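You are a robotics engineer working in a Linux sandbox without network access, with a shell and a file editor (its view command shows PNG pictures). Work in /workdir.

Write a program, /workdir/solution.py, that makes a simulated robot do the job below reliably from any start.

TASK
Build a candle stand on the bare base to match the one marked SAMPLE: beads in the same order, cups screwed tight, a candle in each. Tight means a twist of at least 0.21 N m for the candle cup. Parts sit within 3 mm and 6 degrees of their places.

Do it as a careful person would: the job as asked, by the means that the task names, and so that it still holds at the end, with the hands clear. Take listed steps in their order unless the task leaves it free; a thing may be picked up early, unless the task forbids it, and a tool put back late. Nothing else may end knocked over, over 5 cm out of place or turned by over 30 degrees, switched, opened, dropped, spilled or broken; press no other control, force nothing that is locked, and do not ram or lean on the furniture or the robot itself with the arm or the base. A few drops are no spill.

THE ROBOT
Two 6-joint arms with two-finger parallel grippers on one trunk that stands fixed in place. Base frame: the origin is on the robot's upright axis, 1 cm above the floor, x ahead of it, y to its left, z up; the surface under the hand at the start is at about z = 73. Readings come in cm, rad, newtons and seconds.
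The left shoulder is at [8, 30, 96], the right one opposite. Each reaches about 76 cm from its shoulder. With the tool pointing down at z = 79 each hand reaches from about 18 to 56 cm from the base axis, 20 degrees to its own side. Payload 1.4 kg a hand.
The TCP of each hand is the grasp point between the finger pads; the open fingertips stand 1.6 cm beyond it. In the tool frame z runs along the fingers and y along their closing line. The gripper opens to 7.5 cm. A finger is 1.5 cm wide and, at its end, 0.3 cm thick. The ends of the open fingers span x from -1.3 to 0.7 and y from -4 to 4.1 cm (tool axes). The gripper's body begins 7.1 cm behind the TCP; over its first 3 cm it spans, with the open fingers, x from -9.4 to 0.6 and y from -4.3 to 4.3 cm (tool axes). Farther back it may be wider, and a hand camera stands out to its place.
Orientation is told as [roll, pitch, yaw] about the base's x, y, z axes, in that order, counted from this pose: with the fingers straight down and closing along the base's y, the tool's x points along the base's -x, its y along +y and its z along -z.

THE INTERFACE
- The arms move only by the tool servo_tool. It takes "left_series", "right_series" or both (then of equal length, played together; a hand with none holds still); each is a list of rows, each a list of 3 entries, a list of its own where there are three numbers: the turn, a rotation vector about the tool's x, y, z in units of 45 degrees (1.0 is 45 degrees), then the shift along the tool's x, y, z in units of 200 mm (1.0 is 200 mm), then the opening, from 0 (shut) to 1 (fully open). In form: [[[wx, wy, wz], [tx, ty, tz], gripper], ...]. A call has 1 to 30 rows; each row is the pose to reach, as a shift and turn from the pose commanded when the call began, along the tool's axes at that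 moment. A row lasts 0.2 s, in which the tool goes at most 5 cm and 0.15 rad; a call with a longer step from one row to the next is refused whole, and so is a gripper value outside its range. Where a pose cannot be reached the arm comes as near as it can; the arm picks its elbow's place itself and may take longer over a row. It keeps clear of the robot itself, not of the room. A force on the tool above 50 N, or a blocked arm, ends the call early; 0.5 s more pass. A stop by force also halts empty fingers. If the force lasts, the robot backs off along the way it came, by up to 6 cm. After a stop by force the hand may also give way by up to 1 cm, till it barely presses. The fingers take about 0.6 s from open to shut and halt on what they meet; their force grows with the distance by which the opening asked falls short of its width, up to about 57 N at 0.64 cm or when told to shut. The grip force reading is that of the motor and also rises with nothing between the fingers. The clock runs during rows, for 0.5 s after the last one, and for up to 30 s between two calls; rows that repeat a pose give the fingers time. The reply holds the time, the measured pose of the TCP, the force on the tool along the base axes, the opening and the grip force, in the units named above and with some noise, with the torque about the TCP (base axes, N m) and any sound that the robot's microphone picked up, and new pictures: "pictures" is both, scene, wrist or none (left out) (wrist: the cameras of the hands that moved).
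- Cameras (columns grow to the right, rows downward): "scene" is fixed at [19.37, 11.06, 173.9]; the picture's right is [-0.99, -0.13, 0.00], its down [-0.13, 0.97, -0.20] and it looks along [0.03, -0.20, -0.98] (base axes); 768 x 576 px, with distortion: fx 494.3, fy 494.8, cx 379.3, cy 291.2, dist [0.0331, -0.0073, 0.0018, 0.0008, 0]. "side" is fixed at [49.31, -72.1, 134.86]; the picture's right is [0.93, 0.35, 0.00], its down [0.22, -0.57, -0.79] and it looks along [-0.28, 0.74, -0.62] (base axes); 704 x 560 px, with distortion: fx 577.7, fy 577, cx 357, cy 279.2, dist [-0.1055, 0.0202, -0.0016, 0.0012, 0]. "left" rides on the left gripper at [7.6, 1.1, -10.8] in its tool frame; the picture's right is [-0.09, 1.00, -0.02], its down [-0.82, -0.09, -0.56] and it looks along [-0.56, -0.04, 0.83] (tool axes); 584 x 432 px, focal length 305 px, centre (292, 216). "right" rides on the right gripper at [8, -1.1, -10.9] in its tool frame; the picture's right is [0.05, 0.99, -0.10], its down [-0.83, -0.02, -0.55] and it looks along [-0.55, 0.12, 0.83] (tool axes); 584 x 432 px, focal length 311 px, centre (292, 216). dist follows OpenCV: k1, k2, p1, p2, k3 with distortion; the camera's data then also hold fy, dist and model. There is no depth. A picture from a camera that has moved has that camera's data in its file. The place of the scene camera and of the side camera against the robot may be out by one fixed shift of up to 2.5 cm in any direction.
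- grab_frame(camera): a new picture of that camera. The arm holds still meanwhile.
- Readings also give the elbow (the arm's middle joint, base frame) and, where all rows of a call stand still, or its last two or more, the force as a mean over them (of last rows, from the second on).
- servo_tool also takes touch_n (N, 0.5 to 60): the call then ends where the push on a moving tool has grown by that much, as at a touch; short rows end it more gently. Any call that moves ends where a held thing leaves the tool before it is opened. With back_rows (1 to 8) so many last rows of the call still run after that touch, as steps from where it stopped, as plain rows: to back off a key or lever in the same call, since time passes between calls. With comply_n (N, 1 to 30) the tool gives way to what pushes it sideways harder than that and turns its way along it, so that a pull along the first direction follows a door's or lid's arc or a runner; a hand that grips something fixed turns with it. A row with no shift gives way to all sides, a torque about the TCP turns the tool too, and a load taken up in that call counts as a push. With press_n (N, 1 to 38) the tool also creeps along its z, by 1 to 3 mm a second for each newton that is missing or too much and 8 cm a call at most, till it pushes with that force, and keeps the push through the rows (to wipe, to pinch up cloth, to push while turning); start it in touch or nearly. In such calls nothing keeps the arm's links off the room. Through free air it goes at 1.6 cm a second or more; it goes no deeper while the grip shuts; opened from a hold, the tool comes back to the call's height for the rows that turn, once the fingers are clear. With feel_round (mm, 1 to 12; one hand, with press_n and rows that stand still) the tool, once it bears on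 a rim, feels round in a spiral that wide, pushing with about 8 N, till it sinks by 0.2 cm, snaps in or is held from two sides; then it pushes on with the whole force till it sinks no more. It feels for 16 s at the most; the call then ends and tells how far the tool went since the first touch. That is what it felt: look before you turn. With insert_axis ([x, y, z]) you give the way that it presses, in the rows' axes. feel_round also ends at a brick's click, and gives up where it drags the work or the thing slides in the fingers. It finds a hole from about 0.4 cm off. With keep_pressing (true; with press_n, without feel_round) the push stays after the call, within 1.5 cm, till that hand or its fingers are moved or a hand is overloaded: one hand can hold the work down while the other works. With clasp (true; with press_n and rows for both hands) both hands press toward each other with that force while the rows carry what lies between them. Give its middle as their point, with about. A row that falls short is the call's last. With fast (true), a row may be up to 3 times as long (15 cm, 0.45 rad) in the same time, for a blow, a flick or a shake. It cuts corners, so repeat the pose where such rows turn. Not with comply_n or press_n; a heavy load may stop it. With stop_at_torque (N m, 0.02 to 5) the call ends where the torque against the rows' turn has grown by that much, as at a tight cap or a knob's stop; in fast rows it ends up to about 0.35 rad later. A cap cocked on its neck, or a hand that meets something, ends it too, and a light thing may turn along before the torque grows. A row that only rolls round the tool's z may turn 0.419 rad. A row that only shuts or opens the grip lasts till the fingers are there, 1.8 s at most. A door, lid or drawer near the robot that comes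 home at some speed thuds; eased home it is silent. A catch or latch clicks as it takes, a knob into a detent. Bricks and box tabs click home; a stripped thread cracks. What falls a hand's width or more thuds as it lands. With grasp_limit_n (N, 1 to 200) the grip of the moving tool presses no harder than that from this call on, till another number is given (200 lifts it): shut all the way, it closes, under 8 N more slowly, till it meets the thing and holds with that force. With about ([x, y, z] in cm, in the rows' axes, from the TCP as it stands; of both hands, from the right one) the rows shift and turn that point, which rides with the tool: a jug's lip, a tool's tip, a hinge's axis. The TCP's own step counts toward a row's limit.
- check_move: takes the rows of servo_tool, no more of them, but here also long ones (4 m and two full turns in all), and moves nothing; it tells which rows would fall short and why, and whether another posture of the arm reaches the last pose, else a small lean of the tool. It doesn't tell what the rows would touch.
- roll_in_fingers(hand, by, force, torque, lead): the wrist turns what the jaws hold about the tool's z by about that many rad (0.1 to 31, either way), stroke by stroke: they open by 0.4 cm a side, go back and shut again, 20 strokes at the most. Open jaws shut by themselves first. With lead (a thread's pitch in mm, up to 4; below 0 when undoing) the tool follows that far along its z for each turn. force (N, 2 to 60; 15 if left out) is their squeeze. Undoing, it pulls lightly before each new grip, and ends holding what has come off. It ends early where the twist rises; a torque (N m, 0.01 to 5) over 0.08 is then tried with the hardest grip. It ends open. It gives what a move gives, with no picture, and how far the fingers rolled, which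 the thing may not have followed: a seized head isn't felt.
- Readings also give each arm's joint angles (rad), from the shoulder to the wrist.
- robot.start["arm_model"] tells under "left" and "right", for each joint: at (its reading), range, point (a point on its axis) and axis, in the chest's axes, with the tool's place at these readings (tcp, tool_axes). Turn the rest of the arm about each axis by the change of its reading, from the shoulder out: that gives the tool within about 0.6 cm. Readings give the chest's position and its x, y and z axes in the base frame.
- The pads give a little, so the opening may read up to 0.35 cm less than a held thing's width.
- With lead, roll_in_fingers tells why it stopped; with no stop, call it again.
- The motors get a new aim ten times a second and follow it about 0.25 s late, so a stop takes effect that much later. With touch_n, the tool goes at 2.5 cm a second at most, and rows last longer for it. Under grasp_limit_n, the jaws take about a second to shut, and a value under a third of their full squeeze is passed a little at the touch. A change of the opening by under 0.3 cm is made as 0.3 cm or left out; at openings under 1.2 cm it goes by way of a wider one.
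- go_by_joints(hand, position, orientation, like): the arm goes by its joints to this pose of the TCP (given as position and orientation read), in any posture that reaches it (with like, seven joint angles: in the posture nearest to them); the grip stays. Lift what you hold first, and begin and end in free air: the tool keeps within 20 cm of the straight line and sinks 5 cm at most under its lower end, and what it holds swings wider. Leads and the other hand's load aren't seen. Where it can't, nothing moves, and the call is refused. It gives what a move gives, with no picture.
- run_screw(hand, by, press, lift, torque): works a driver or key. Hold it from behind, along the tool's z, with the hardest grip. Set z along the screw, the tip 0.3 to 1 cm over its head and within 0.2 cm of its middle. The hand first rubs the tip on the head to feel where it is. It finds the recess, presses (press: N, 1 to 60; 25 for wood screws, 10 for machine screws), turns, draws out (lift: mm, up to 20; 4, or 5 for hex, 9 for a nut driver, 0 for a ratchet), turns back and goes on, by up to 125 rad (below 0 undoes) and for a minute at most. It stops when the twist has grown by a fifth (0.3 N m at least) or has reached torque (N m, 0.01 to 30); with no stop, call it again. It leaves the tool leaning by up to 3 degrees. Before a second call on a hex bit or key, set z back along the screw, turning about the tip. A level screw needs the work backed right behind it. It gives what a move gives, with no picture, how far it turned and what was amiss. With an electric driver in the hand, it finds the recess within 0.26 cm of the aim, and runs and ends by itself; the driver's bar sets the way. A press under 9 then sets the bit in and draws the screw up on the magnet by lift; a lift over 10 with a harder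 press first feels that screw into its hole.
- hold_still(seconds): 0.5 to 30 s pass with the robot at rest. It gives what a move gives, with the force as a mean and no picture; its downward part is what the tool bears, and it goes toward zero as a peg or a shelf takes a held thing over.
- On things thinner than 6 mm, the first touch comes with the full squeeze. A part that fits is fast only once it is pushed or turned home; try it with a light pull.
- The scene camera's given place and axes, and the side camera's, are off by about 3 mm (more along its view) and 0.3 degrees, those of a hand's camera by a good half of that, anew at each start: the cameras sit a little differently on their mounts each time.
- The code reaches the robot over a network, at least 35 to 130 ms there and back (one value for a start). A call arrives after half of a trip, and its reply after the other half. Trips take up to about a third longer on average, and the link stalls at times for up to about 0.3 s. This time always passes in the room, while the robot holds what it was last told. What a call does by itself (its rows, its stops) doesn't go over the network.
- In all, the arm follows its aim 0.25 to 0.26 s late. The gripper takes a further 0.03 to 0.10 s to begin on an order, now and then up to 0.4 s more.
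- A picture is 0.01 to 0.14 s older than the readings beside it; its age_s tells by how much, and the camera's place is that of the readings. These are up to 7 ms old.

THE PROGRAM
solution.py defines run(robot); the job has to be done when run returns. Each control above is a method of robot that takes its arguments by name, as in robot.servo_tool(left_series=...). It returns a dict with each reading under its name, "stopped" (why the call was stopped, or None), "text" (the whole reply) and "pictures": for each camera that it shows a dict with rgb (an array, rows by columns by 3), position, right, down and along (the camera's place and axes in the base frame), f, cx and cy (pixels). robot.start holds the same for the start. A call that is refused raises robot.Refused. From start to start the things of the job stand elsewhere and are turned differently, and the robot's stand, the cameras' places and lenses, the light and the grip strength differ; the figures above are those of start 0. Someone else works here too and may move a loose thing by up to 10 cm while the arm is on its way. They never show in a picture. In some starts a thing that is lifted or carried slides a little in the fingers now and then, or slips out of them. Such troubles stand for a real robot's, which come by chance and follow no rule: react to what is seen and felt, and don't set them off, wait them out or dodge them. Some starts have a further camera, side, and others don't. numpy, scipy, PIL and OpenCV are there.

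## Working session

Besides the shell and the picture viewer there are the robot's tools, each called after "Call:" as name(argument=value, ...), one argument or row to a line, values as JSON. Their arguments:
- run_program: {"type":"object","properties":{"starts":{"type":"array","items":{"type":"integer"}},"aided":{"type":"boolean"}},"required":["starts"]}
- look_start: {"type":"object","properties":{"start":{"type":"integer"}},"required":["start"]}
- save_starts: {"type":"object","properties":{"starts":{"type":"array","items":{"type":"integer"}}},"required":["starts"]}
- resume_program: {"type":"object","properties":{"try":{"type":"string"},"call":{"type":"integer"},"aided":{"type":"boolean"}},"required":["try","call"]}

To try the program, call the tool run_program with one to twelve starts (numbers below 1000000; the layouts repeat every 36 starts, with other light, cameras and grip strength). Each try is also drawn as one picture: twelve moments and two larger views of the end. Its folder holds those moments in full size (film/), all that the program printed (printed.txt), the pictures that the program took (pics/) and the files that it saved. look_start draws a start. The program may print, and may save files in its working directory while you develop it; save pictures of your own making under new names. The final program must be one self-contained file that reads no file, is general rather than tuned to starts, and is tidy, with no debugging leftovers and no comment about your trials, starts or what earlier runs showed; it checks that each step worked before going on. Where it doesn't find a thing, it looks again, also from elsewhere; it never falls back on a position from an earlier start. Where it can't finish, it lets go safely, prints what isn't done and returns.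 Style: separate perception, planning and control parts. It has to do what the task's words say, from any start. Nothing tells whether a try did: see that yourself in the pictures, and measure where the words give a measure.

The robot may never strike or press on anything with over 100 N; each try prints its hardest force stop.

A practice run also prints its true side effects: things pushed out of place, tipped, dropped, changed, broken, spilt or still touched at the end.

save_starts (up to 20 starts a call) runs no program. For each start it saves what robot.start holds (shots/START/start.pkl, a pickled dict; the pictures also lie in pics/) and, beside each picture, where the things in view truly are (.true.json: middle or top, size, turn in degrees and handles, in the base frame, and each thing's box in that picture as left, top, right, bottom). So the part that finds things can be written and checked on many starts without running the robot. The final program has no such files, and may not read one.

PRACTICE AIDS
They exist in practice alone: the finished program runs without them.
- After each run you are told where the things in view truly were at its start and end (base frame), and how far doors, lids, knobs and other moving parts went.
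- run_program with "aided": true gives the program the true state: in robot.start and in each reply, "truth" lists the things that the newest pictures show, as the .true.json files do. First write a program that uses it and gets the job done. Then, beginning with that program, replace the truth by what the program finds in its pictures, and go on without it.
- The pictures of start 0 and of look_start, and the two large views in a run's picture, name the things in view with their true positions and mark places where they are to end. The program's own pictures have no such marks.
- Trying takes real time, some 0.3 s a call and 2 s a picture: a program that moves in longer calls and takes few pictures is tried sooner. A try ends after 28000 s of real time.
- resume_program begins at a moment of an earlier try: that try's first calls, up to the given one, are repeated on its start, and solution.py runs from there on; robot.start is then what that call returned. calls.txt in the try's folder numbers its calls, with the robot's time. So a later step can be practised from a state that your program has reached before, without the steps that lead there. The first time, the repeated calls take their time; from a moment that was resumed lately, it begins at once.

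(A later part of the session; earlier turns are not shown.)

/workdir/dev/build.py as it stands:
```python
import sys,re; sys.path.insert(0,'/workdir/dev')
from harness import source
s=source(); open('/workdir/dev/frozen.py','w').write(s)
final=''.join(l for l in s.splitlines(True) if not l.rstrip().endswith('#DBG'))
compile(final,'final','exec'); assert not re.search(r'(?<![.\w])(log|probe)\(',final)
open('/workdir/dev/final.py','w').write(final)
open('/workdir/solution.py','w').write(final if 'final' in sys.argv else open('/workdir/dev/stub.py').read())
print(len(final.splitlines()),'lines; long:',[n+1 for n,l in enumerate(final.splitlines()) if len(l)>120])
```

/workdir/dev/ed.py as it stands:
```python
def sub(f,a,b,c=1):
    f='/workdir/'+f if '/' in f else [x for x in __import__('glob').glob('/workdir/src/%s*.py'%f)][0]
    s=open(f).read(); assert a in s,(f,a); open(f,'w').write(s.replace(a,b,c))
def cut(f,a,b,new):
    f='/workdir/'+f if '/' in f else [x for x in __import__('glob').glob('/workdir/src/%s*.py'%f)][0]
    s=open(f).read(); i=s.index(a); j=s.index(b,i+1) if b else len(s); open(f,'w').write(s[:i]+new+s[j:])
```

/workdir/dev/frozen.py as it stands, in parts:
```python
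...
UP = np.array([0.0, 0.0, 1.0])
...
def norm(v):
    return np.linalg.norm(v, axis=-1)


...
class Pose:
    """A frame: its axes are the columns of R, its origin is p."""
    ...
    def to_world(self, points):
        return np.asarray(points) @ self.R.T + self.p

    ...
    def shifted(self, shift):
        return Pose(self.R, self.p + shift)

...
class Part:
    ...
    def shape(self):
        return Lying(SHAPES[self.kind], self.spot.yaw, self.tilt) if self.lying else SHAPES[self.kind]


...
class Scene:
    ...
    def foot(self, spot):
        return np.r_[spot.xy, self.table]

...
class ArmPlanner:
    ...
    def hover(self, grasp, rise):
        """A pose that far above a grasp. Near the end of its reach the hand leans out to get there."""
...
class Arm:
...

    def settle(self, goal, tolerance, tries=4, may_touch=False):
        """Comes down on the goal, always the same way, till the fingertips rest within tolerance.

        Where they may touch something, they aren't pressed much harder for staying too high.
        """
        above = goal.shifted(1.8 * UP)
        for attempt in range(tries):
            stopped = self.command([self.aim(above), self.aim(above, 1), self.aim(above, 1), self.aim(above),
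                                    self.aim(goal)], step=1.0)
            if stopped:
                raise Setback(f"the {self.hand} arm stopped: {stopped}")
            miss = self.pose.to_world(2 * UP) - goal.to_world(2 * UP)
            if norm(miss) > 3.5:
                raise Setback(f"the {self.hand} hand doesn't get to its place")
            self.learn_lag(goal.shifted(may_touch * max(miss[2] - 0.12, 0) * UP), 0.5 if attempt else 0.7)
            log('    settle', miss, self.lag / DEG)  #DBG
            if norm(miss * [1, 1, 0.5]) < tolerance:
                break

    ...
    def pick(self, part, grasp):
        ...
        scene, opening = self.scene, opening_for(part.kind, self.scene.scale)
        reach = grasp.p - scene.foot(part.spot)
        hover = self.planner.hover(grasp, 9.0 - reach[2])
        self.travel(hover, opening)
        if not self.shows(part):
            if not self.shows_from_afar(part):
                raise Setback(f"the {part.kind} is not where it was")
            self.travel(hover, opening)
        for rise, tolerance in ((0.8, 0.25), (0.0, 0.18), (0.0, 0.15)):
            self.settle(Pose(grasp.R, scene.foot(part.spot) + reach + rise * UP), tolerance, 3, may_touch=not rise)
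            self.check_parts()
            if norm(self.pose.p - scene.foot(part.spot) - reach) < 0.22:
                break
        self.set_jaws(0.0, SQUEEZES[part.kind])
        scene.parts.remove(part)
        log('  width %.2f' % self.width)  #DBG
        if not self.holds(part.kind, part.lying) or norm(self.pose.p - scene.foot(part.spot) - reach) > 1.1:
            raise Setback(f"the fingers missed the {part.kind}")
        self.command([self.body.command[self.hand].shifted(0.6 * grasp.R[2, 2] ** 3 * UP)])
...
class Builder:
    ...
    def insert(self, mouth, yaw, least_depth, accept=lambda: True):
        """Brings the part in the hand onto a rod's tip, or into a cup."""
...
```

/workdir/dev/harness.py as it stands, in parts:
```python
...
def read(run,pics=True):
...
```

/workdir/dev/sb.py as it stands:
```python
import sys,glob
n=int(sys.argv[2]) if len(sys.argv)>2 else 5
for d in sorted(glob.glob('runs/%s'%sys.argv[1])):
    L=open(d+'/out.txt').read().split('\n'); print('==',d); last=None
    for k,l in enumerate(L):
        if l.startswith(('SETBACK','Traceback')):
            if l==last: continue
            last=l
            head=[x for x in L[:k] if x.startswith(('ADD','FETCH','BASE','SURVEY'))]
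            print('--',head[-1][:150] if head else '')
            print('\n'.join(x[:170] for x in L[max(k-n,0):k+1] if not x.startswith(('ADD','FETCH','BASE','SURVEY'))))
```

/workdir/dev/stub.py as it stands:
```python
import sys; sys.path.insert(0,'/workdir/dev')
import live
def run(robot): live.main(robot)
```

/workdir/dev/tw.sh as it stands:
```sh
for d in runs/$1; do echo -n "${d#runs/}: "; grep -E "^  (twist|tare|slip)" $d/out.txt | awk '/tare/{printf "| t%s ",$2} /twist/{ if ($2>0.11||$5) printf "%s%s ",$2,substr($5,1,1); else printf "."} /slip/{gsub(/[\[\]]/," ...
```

```bash
cd /workdir && python3 - <<'EOF'
import sys; sys.path.insert(0,'/workdir/dev')
from ed import *
sub('g_','def settle(self, goal, tolerance, tries=4, may_touch=False):','def settle(self, goal, tolerance, tries=4, may_touch=False, run_up=0.0):')
sub('g_','above = goal.shifted(1.8 * UP)','above = goal.shifted(max(run_up, 1.8) * UP)')
sub('g_','''        for rise, tolerance in ((0.8, 0.25), (0.0, 0.18), (0.0, 0.15)):
            self.settle(Pose(grasp.R, scene.foot(part.spot) + reach + rise * UP), tolerance, 3, may_touch=not rise)
''','''        over_top = scene.table + scene.scale * part.shape.height + 0.4 - grasp.to_world(1.6 * UP)[2]
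        self.settle(self.planner.hover(Pose(grasp.R, scene.foot(part.spot) + reach), over_top), 0.35, 2)
        for rise, tolerance in ((0.8, 0.25), (0.0, 0.18), (0.0, 0.15)):
            goal = Pose(grasp.R, scene.foot(part.spot) + reach + rise * UP)
            self.settle(goal, tolerance, 3, may_touch=not rise, run_up=over_top - rise)
''')
EOF
python3 dev/build.py
```

```text
2482 lines; long: []
```

Call:
run_program(
  starts=[274,275,276,277,278,279],
  aided=true,
)

```text
start 274: the program ran to its end; ended at 1375 s after 765 calls; force stops 0; side effects: none; picture: runs/049_start274/film.png
truly, at the start (base frame, cm): bare stand base middle [35.9, 10.3, 79.2], turned -172.0 degrees; crystal bead middle [32.2, 17.1, 74.6], turned 175.0 degrees; pearl bead middle [41.0, 25.1, 74.6], turned 23.0 degrees; wax candle middle [44.4, 0.0, 76.9], turned -133.0 degrees; metal bead middle [40.0, -16.2, 74.6], turned 21.0 degrees; pearl bead middle [31.0, 28.8, 74.6], turned 112.0 degrees; crystal bead middle [47.9, 4.1, 74.6], turned -70.0 degrees; metal bead middle [52.9, 20.8, 74.6], turned 149.0 degrees; wax candle middle [53.9, -12.0, 76.9], turned -131.0 degrees; crystal bead middle [38.3, 30.6, 74.6], turned -163.0 degrees; pearl bead middle [26.9, 26.5, 74.6], turned -176.0 degrees; wax candle middle [33.4, -7.5, 76.9], turned -57.0 degrees; candle cup middle [45.9, 31.4, 74.9], turned 106.0 degrees; candle cup middle [40.8, 47.1, 74.9], turned 60.0 degrees; candle cup middle [55.1, 4.4, 74.9], turned 155.0 degrees; earring box middle [29.4, 60.7, 74.4], turned -42.0 degrees
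truly, at the end (base frame, cm): bare stand base middle [36.0, 10.1, 79.2], turned -170.0 degrees; crystal bead middle [27.5, 8.6, 76.4], turned 39.0 degrees; pearl bead middle [36.0, 10.1, 78.6], turned -3.0 degrees; wax candle middle [44.7, 11.7, 84.3], turned -60.0 degrees; metal bead middle [36.1, 10.2, 83.0], turned 116.0 degrees; pearl bead middle [44.6, 11.7, 78.6], turned 92.0 degrees; crystal bead middle [36.1, 10.2, 80.8], turned -144.0 degrees; metal bead middle [36.0, 10.2, 76.4], turned 160.0 degrees; wax candle middle [36.0, 10.2, 88.7], turned -39.0 degrees; crystal bead middle [44.6, 11.8, 76.4], turned -158.0 degrees; pearl bead middle [27.5, 8.6, 78.6], turned 107.0 degrees; wax candle middle [27.4, 8.7, 84.3], turned -48.0 degrees; candle cup middle [44.6, 11.7, 81.0], turned 76.0 degrees; candle cup middle [27.4, 8.6, 81.0], turned -14.0 degrees; candle cup middle [36.0, 10.1, 85.4], turned 103.0 degrees; earring box middle [29.4, 60.7, 74.4], turned -42.0 degrees
Done: the stand matches the sample.

start 275: the program ran to its end; ended at 1744 s after 968 calls; force stops 0; side effects: none; picture: runs/049_start275/film.png
truly, at the start (base frame, cm): bare stand base middle [52.5, 1.1, 79.4], turned -88.0 degrees; crystal bead middle [39.8, 21.2, 75.2], turned -2.0 degrees; pearl bead middle [35.2, 37.6, 75.2], turned 120.0 degrees; wax candle middle [36.3, -6.8, 77.3], turned -107.0 degrees; metal bead middle [42.5, 30.1, 75.2], turned 61.0 degrees; pearl bead middle [33.8, 42.7, 75.2], turned 147.0 degrees; crystal bead middle [58.8, 26.5, 75.2], turned -44.0 degrees; metal bead middle [65.9, -9.2, 75.2], turned -18.0 degrees; wax candle middle [38.9, -23.4, 77.3], turned -152.0 degrees; crystal bead middle [35.0, 26.2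, 75.2], turned 9.0 degrees; pearl bead middle [49.9, -14.1, 75.2], turned -105.0 degrees; wax candle middle [62.4, -19.7, 77.3], turned 140.0 degrees; candle cup middle [66.2, 2.8, 75.4], turned 176.0 degrees; candle cup middle [31.5, 10.6, 75.4], turned 46.0 degrees; candle cup middle [44.0, 17.1, 75.4], turned -28.0 degrees; earring box middle [32.4, 56.3, 75.0], turned -47.0 degrees
truly, at the end (base frame, cm): bare stand base middle [42.8, 10.4, 79.4], turned -128.0 degrees; crystal bead middle [47.9, 16.9, 76.8], turned -51.0 degrees; pearl bead middle [37.8, 3.9, 78.9], turned 107.0 degrees; wax candle middle [37.8, 3.9, 84.3], turned -96.0 degrees; metal bead middle [42.8, 10.5, 76.8], turned 30.0 degrees; pearl bead middle [47.9, 16.9, 78.9], turned 102.0 degrees; crystal bead middle [42.8, 10.3, 80.9], turned 3.0 degrees; metal bead middle [42.9, 10.4, 83.0], turned -57.0 degrees; wax candle middle [47.9, 16.8, 84.3], turned -117.0 degrees; crystal bead middle [37.8, 3.9, 76.8], turned -26.0 degrees; pearl bead middle [42.9, 10.4, 78.9], turned 49.0 degrees; wax candle middle [42.8, 10.4, 88.4], turned -150.0 degrees; candle cup middle [42.8, 10.4, 85.3], turned 164.0 degrees; candle cup middle [47.8, 16.9, 81.2], turned 157.0 degrees; candle cup middle [37.8, 3.9, 81.2], turned -109.0 degrees; earring box middle [32.4, 56.3, 75.0], turned -47.0 degrees
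Done: the stand matches the sample.

start 276: the program ran to its end; ended at 1276 s after 743 calls; force stops 0; side effects: none; picture: runs/049_start276/film.png
truly, at the start (base frame, cm): bare stand base middle [47.9, 3.9, 78.8], turned -70.0 degrees; crystal bead middle [65.9, 7.7, 74.4], turned -82.0 degrees; pearl bead middle [29.9, 27.2, 74.4], turned -103.0 degrees; wax candle middle [47.3, -12.9, 76.6], turned 28.0 degrees; metal bead middle [46.6, -19.6, 74.4], turned 119.0 degrees; pearl bead middle [63.3, 19.6, 74.4], turned 59.0 degrees; crystal bead middle [41.5, 36.5, 74.4], turned 76.0 degrees; metal bead middle [67.9, 0.7, 74.4], turned -59.0 degrees; wax candle middle [38.6, -5.1, 76.6], turned -77.0 degrees; crystal bead middle [54.5, 37.8, 74.4], turned -70.0 degrees; pearl bead middle [51.0, 18.1, 74.4], turned 28.0 degrees; wax candle middle [36.5, 15.4, 76.6], turned 180.0 degrees; candle cup middle [38.3, -10.7, 74.6], turned -1.0 degrees; candle cup middle [41.9, 27.6, 74.6], turned 158.0 degrees; candle cup middle [32.3, 1.2, 74.6], turned -69.0 degrees
truly, at the end (base frame, cm): bare stand base middle [38.8, 12.3, 78.8], turned -69.0 degrees; crystal bead middle [38.7, 12.3, 80.4], turned -32.0 degrees; pearl bead middle [41.9, 4.4, 78.2], turned -147.0 degrees; wax candle middle [38.8, 12.3, 88.1], turned 8.0 degrees; metal bead middle [38.8, 12.4, 76.1], turned 22.0 degrees; pearl bead middle [38.7, 12.3, 78.2], turned 88.0 degrees; crystal bead middle [41.9, 4.4, 76.1], turned 30.0 degrees; metal bead middle [38.7, 12.3, 82.5], turned -49.0 degrees; wax candle middle [35.7, 20.2, 83.8], turned -18.0 degrees; crystal bead middle [35.7, 20.3, 76.1], turned -22.0 degrees; pearl bead middle [35.7, 20.3, 78.2],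 turned 39.0 degrees; wax candle middle [41.9, 4.4, 83.8], turned 170.0 degrees; candle cup middle [38.8, 12.3, 84.9], turned -13.0 degrees; candle cup middle [41.9, 4.3, 80.6], turned -33.0 degrees; candle cup middle [35.7, 20.2, 80.6], turned -155.0 degrees; earring box middle [41.8, 55.8, 75.6], turned -136.0 degrees
Done: the stand matches the sample.

start 277: the program ran to its end; ended at 1637 s after 890 calls; force stops 0; side effects: none; picture: runs/049_start277/film.png
truly, at the start (base frame, cm): bare stand base middle [42.1, -8.8, 79.8], turned -21.0 degrees; crystal bead middle [39.5, 14.7, 75.3], turned -82.0 degrees; pearl bead middle [37.8, 20.5, 75.3], turned -78.0 degrees; wax candle middle [33.0, 5.9, 77.6], turned 35.0 degrees; metal bead middle [54.6, 23.6, 75.3], turned 109.0 degrees; pearl bead middle [37.8, -26.6, 75.3], turned 2.0 degrees; crystal bead middle [43.0, 4.2, 75.3], turned -82.0 degrees; metal bead middle [25.1, -2.8, 75.3], turned -10.0 degrees; wax candle middle [21.3, -21.8, 77.6], turned 104.0 degrees; crystal bead middle [46.0, -2.1, 75.3], turned 137.0 degrees; pearl bead middle [61.1, 16.7, 75.3], turned 137.0 degrees; wax candle middle [38.3, -35.2, 77.6], turned 166.0 degrees; candle cup middle [47.5, 10.4, 75.6], turned 73.0 degrees; candle cup middle [29.9, 16.1, 75.6], turned 7.0 degrees; candle cup middle [31.4, -23.9, 75.6], turned -164.0 degrees; sample candle stand middle [66.4, -16.4, 83.4], turned -101.0 degrees
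truly, at the end (base frame, cm): bare stand base middle [41.3, -10.6, 79.8], turned -31.0 degrees; crystal bead middle [41.3, -10.6, 81.4], turned -55.0 degrees; pearl bead middle [33.9, -6.2, 79.2], turned -24.0 degrees; wax candle middle [33.9, -6.2, 84.9], turned 22.0 degrees; metal bead middle [41.2, -10.6, 83.5], turned 130.0 degrees; pearl bead middle [48.7, -15.0, 79.2], turned 16.0 degrees; crystal bead middle [48.7, -15.0, 77.1], turned -45.0 degrees; metal bead middle [41.3, -10.6, 77.1], turned -22.0 degrees; wax candle middle [41.3, -10.6, 89.1], turned 104.0 degrees; crystal bead middle [33.9, -6.2, 77.1], turned -135.0 degrees; pearl bead middle [41.2, -10.6, 79.2], turned -166.0 degrees; wax candle middle [48.7, -15.0, 84.9], turned -165.0 degrees; candle cup middle [41.3, -10.6, 85.9], turned 32.0 degrees; candle cup middle [33.9, -6.2, 81.6], turned -17.0 degrees; candle cup middle [48.6, -15.0, 81.6], turned 108.0 degrees; earring box middle [45.7, 46.5, 75.1], turned -52.0 degrees
Looking again: a crystal is not where it was.
Done: the stand matches the sample.

start 278: the program ran to its end; ended at 1533 s after 841 calls; force stops 0; side effects: none; picture: runs/049_start278/film.png
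truly, at the start (base frame, cm): bare stand base middle [43.3, 16.4, 79.6], turned -89.0 degrees; crystal bead middle [54.5, 44.8, 75.1], turned -164.0 degrees; pearl bead middle [28.9, 11.0, 75.1], turned -45.0 degrees; wax candle middle [57.3, -8.7, 77.4], turned 146.0 degrees; metal bead middle [48.7, 37.6, 75.1], turned 30.0 degrees; pearl bead middle [50.1, -1.3, 75.1], turned -75.0 degrees; crystal bead middle [27.2, 33.1, 75.1], turned -142.0 degrees; metal bead middle [35.9, 23.1, 75.1], turned 92.0 degrees; wax candle middle [52.1, -8.0, 77.4], turned -121.0 degrees; crystal bead middle [39.1, -8.6, 75.1], turned 95.0 degrees; pearl bead middle [54.9, 16.9, 75.1], turned 179.0 degrees; wax candle middle [44.9, -8.6, 77.4], turned -174.0 degrees; candle cup middle [32.6, 15.5, 75.3], turned -149.0 degrees; candle cup middle [56.9, 9.9, 75.3], turned -76.0 degrees; candle cup middle [33.7, 34.4, 75.3], turned -106.0 degrees
truly, at the end (base frame, cm): bare stand base middle [43.3, 16.5, 79.6], turned -89.0 degrees; crystal bead middle [43.1, 25.2, 76.9], turned 67.0 degrees; pearl bead middle [43.5, 7.8, 79.0], turned 10.0 degrees; wax candle middle [43.3, 16.5, 89.1], turned -124.0 degrees; metal bead middle [43.3, 16.5, 83.4], turned -3.0 degrees; pearl bead middle [43.4, 16.5, 79.0], turned -179.0 degrees; crystal bead middle [43.5, 7.8, 76.9], turned 147.0 degrees; metal bead middle [43.2, 16.4, 76.9], turned 52.0 degrees; wax candle middle [43.1, 25.2, 84.8], turned 156.0 degrees; crystal bead middle [43.4, 16.5, 81.2], turned -160.0 degrees; pearl bead middle [43.1, 25.2, 79.0], turned -114.0 degrees; wax candle middle [43.5, 7.8, 84.8], turned -178.0 degrees; candle cup middle [43.1, 25.2, 81.5], turned 110.0 degrees; candle cup middle [43.3, 16.5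, 85.8], turned 105.0 degrees; candle cup middle [43.5, 7.8, 81.5], turned 30.0 degrees; earring box middle [34.2, 60.3, 74.8], turned -124.0 degrees
Looking again: the left arm stopped: it fell short.
Done: the stand matches the sample.

start 279: the program ran to its end; ended at 1435 s after 833 calls; force stops 0; side effects: none; picture: runs/049_start279/film.png
truly, at the start (base frame, cm): bare stand base middle [40.2, 10.8, 78.7], turned -70.0 degrees; crystal bead middle [26.7, 39.9, 74.5], turned 162.0 degrees; pearl bead middle [52.2, 18.1, 74.5], turned -163.0 degrees; wax candle middle [34.2, -22.1, 76.6], turned -159.0 degrees; metal bead middle [49.4, 37.3, 74.5], turned -105.0 degrees; pearl bead middle [30.6, 23.9, 74.5], turned -128.0 degrees; crystal bead middle [25.9, 22.4, 74.5], turned 76.0 degrees; metal bead middle [25.1, 10.0, 74.5], turned 93.0 degrees; wax candle middle [51.2, 11.0, 76.6], turned 163.0 degrees; crystal bead middle [27.1, 3.0, 74.5], turned 33.0 degrees; pearl bead middle [57.7, 22.1, 74.5], turned 90.0 degrees; wax candle middle [60.3, -11.1, 76.6], turned 179.0 degrees; candle cup middle [39.8, -12.4, 74.7], turned -107.0 degrees; candle cup middle [58.1, 9.7, 74.7], turned 53.0 degrees; candle cup middle [34.3, 6.4, 74.7], turned 128.0 degrees; earring box middle [25.8, 59.2, 74.3], turned -103.0 degrees
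truly, at the end (base frame, cm): bare stand base middle [40.1, 11.2, 78.7], turned -70.0 degrees; crystal bead middle [37.3, 19.0, 76.1], turned 159.0 degrees; pearl bead middle [37.3, 18.9, 78.2], turned -170.0 degrees; wax candle middle [37.3, 18.9, 83.5], turned -113.0 degrees; metal bead middle [40.1, 11.3, 82.2], turned -56.0 degrees; pearl bead middle [42.9, 3.6, 78.2], turned 177.0 degrees; crystal bead middle [42.9, 3.5, 76.1], turned -14.0 degrees; metal bead middle [40.0, 11.3, 76.1], turned 125.0 degrees; wax candle middle [42.9, 3.6, 83.5], turned 180.0 degrees; crystal bead middle [40.1, 11.3, 80.2], turned 55.0 degrees; pearl bead middle [40.1, 11.3, 78.2], turned -20.0 degrees; wax candle middle [40.1, 11.3, 87.6], turned -138.0 degrees; candle cup middle [37.3, 18.9, 80.4], turned -7.0 degrees; candle cup middle [40.1, 11.2, 84.5], turned 134.0 degrees; candle cup middle [42.9, 3.6, 80.4], turned 34.0 degrees; earring box middle [25.8, 59.2, 74.3], turned -103.0 degrees
Looking again: the crystal is not where it was.
Done: the stand matches the sample.
```

```bash
cd /workdir && bash dev/tw.sh '049*'; python3 dev/sb.py '049*' 3 | cut -c1-160; python3 - <<'EOF'
import glob,re,numpy as np
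rows={}
for f in sorted(glob.glob('runs/049*/out.txt')):
    kind=None
    for l in open(f):
        if m:=re.match(r'ADD \d (\w+)|FETCH (\w+)',l): kind=m[1] or m[2]; seq=[]
        elif kind and (m:=re.match(r'\s+settle \[(.*?)\]',l)):
            seq.append(np.array([float(x) for x in m[1].split()]))
            k=1 if np.linalg.norm(seq[0]*[1,1,.5])<.35 else 2
            if len(seq)>k: rows.setdefault(kind,[]).append(np.hypot(*seq[k][:2])); kind=None
for k,v in rows.items(): print(k,len(v),np.round(np.percentile(v,[50,90,100]),2))
EOF
```

```text
049_start274: | t0.12 0.42 | t0.14 0.36 | t0.09 ..0.40 
049_start275: | t0.03 ......0.42 | t0.03 0.40 | t0.04 .......0.37 
049_start276: | t0.10 0.34 | t0.15 0.38 | t0.10 0.37 
049_start277: | t0.09 0.37 | t0.10 0.37 | t0.09 .0.41 
049_start278: | t0.12 0.38 | t0.10 0.37 | t0.10 0.37 
049_start279: | t0.06 0.38 | t0.07 0.39 | t0.08 .0.36 
== runs/049_start274
== runs/049_start275
== runs/049_start276
== runs/049_start277
-- ADD 0 crystal right [45.41 -2.24] t 155
    settle [0.06 0.02 0.09] [ 0.25 -0.15 -0.71  0.52  0.35  0.14]
   align [ 0.15 -0.27  0.07] 2.05
   look #88 base 0.73 n 4 play [-0.09  0.11 -0.02] tb 74.33 sc 1.013 cry[45 -2] 0.09
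SETBACK a crystal is not where it was
== runs/049_start278
-- FETCH cup 0 0 left [56.11  9.93] [39.2 -1.  73.9] lean 12
step #492
  #494 TEXT ['left hand out of reach, approached as far as the arm can: row 2 (row 2: joint 4 at its end (1 is at the shoulder); short by 1.3 cm and 0.122 rad)'
SETBACK the left arm stopped: it fell short
== runs/049_start279
-- ADD 2 crystal left [26.94 39.95] t 218
   look #128 base None n 2 play [ 0.03 -0.02  0.01] tb 73.57 sc 0.965 cry[27 40] 0.13
   align [ 0.07 -0.19  0.  ] 1.86
   look #130 base 0.70 n 3 play [-0.    0.04  0.  ] tb 73.57 sc 0.965 cry[27 40] 0.07
SETBACK the crystal is not where it was
crystal 21 [0.1  0.17 0.25]
pearl 23 [0.11 0.19 0.31]
metal 17 [0.13 0.22 0.36]
cup 24 [0.13 0.2  0.87]
candle 29 [0.11 0.23 0.3 ]
```

```bash
cd /workdir && python3 dev/build.py final && cp solution.py dev/final_v4.py && wc -l solution.py && diff dev/final_v3.py solution.py; python3 -c "import ast;ast.parse(open('/workdir/solution.py').read())"
```

```text
2482 lines; long: []
2482 solution.py
1798c1798
<     def settle(self, goal, tolerance, tries=4, may_touch=False):
---
>     def settle(self, goal, tolerance, tries=4, may_touch=False, run_up=0.0):
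1803c1803
<         above = goal.shifted(1.8 * UP)
---
>         above = goal.shifted(max(run_up, 1.8) * UP)
1905a1906,1907
>         over_top = scene.table + scene.scale * part.shape.height + 0.4 - grasp.to_world(1.6 * UP)[2]
>         self.settle(self.planner.hover(Pose(grasp.R, scene.foot(part.spot) + reach), over_top), 0.35, 2)
1907c1909,1910
<             self.settle(Pose(grasp.R, scene.foot(part.spot) + reach + rise * UP), tolerance, 3, may_touch=not rise)
---
>             goal = Pose(grasp.R, scene.foot(part.spot) + reach + rise * UP)
>             self.settle(goal, tolerance, 3, may_touch=not rise, run_up=over_top - rise)
```

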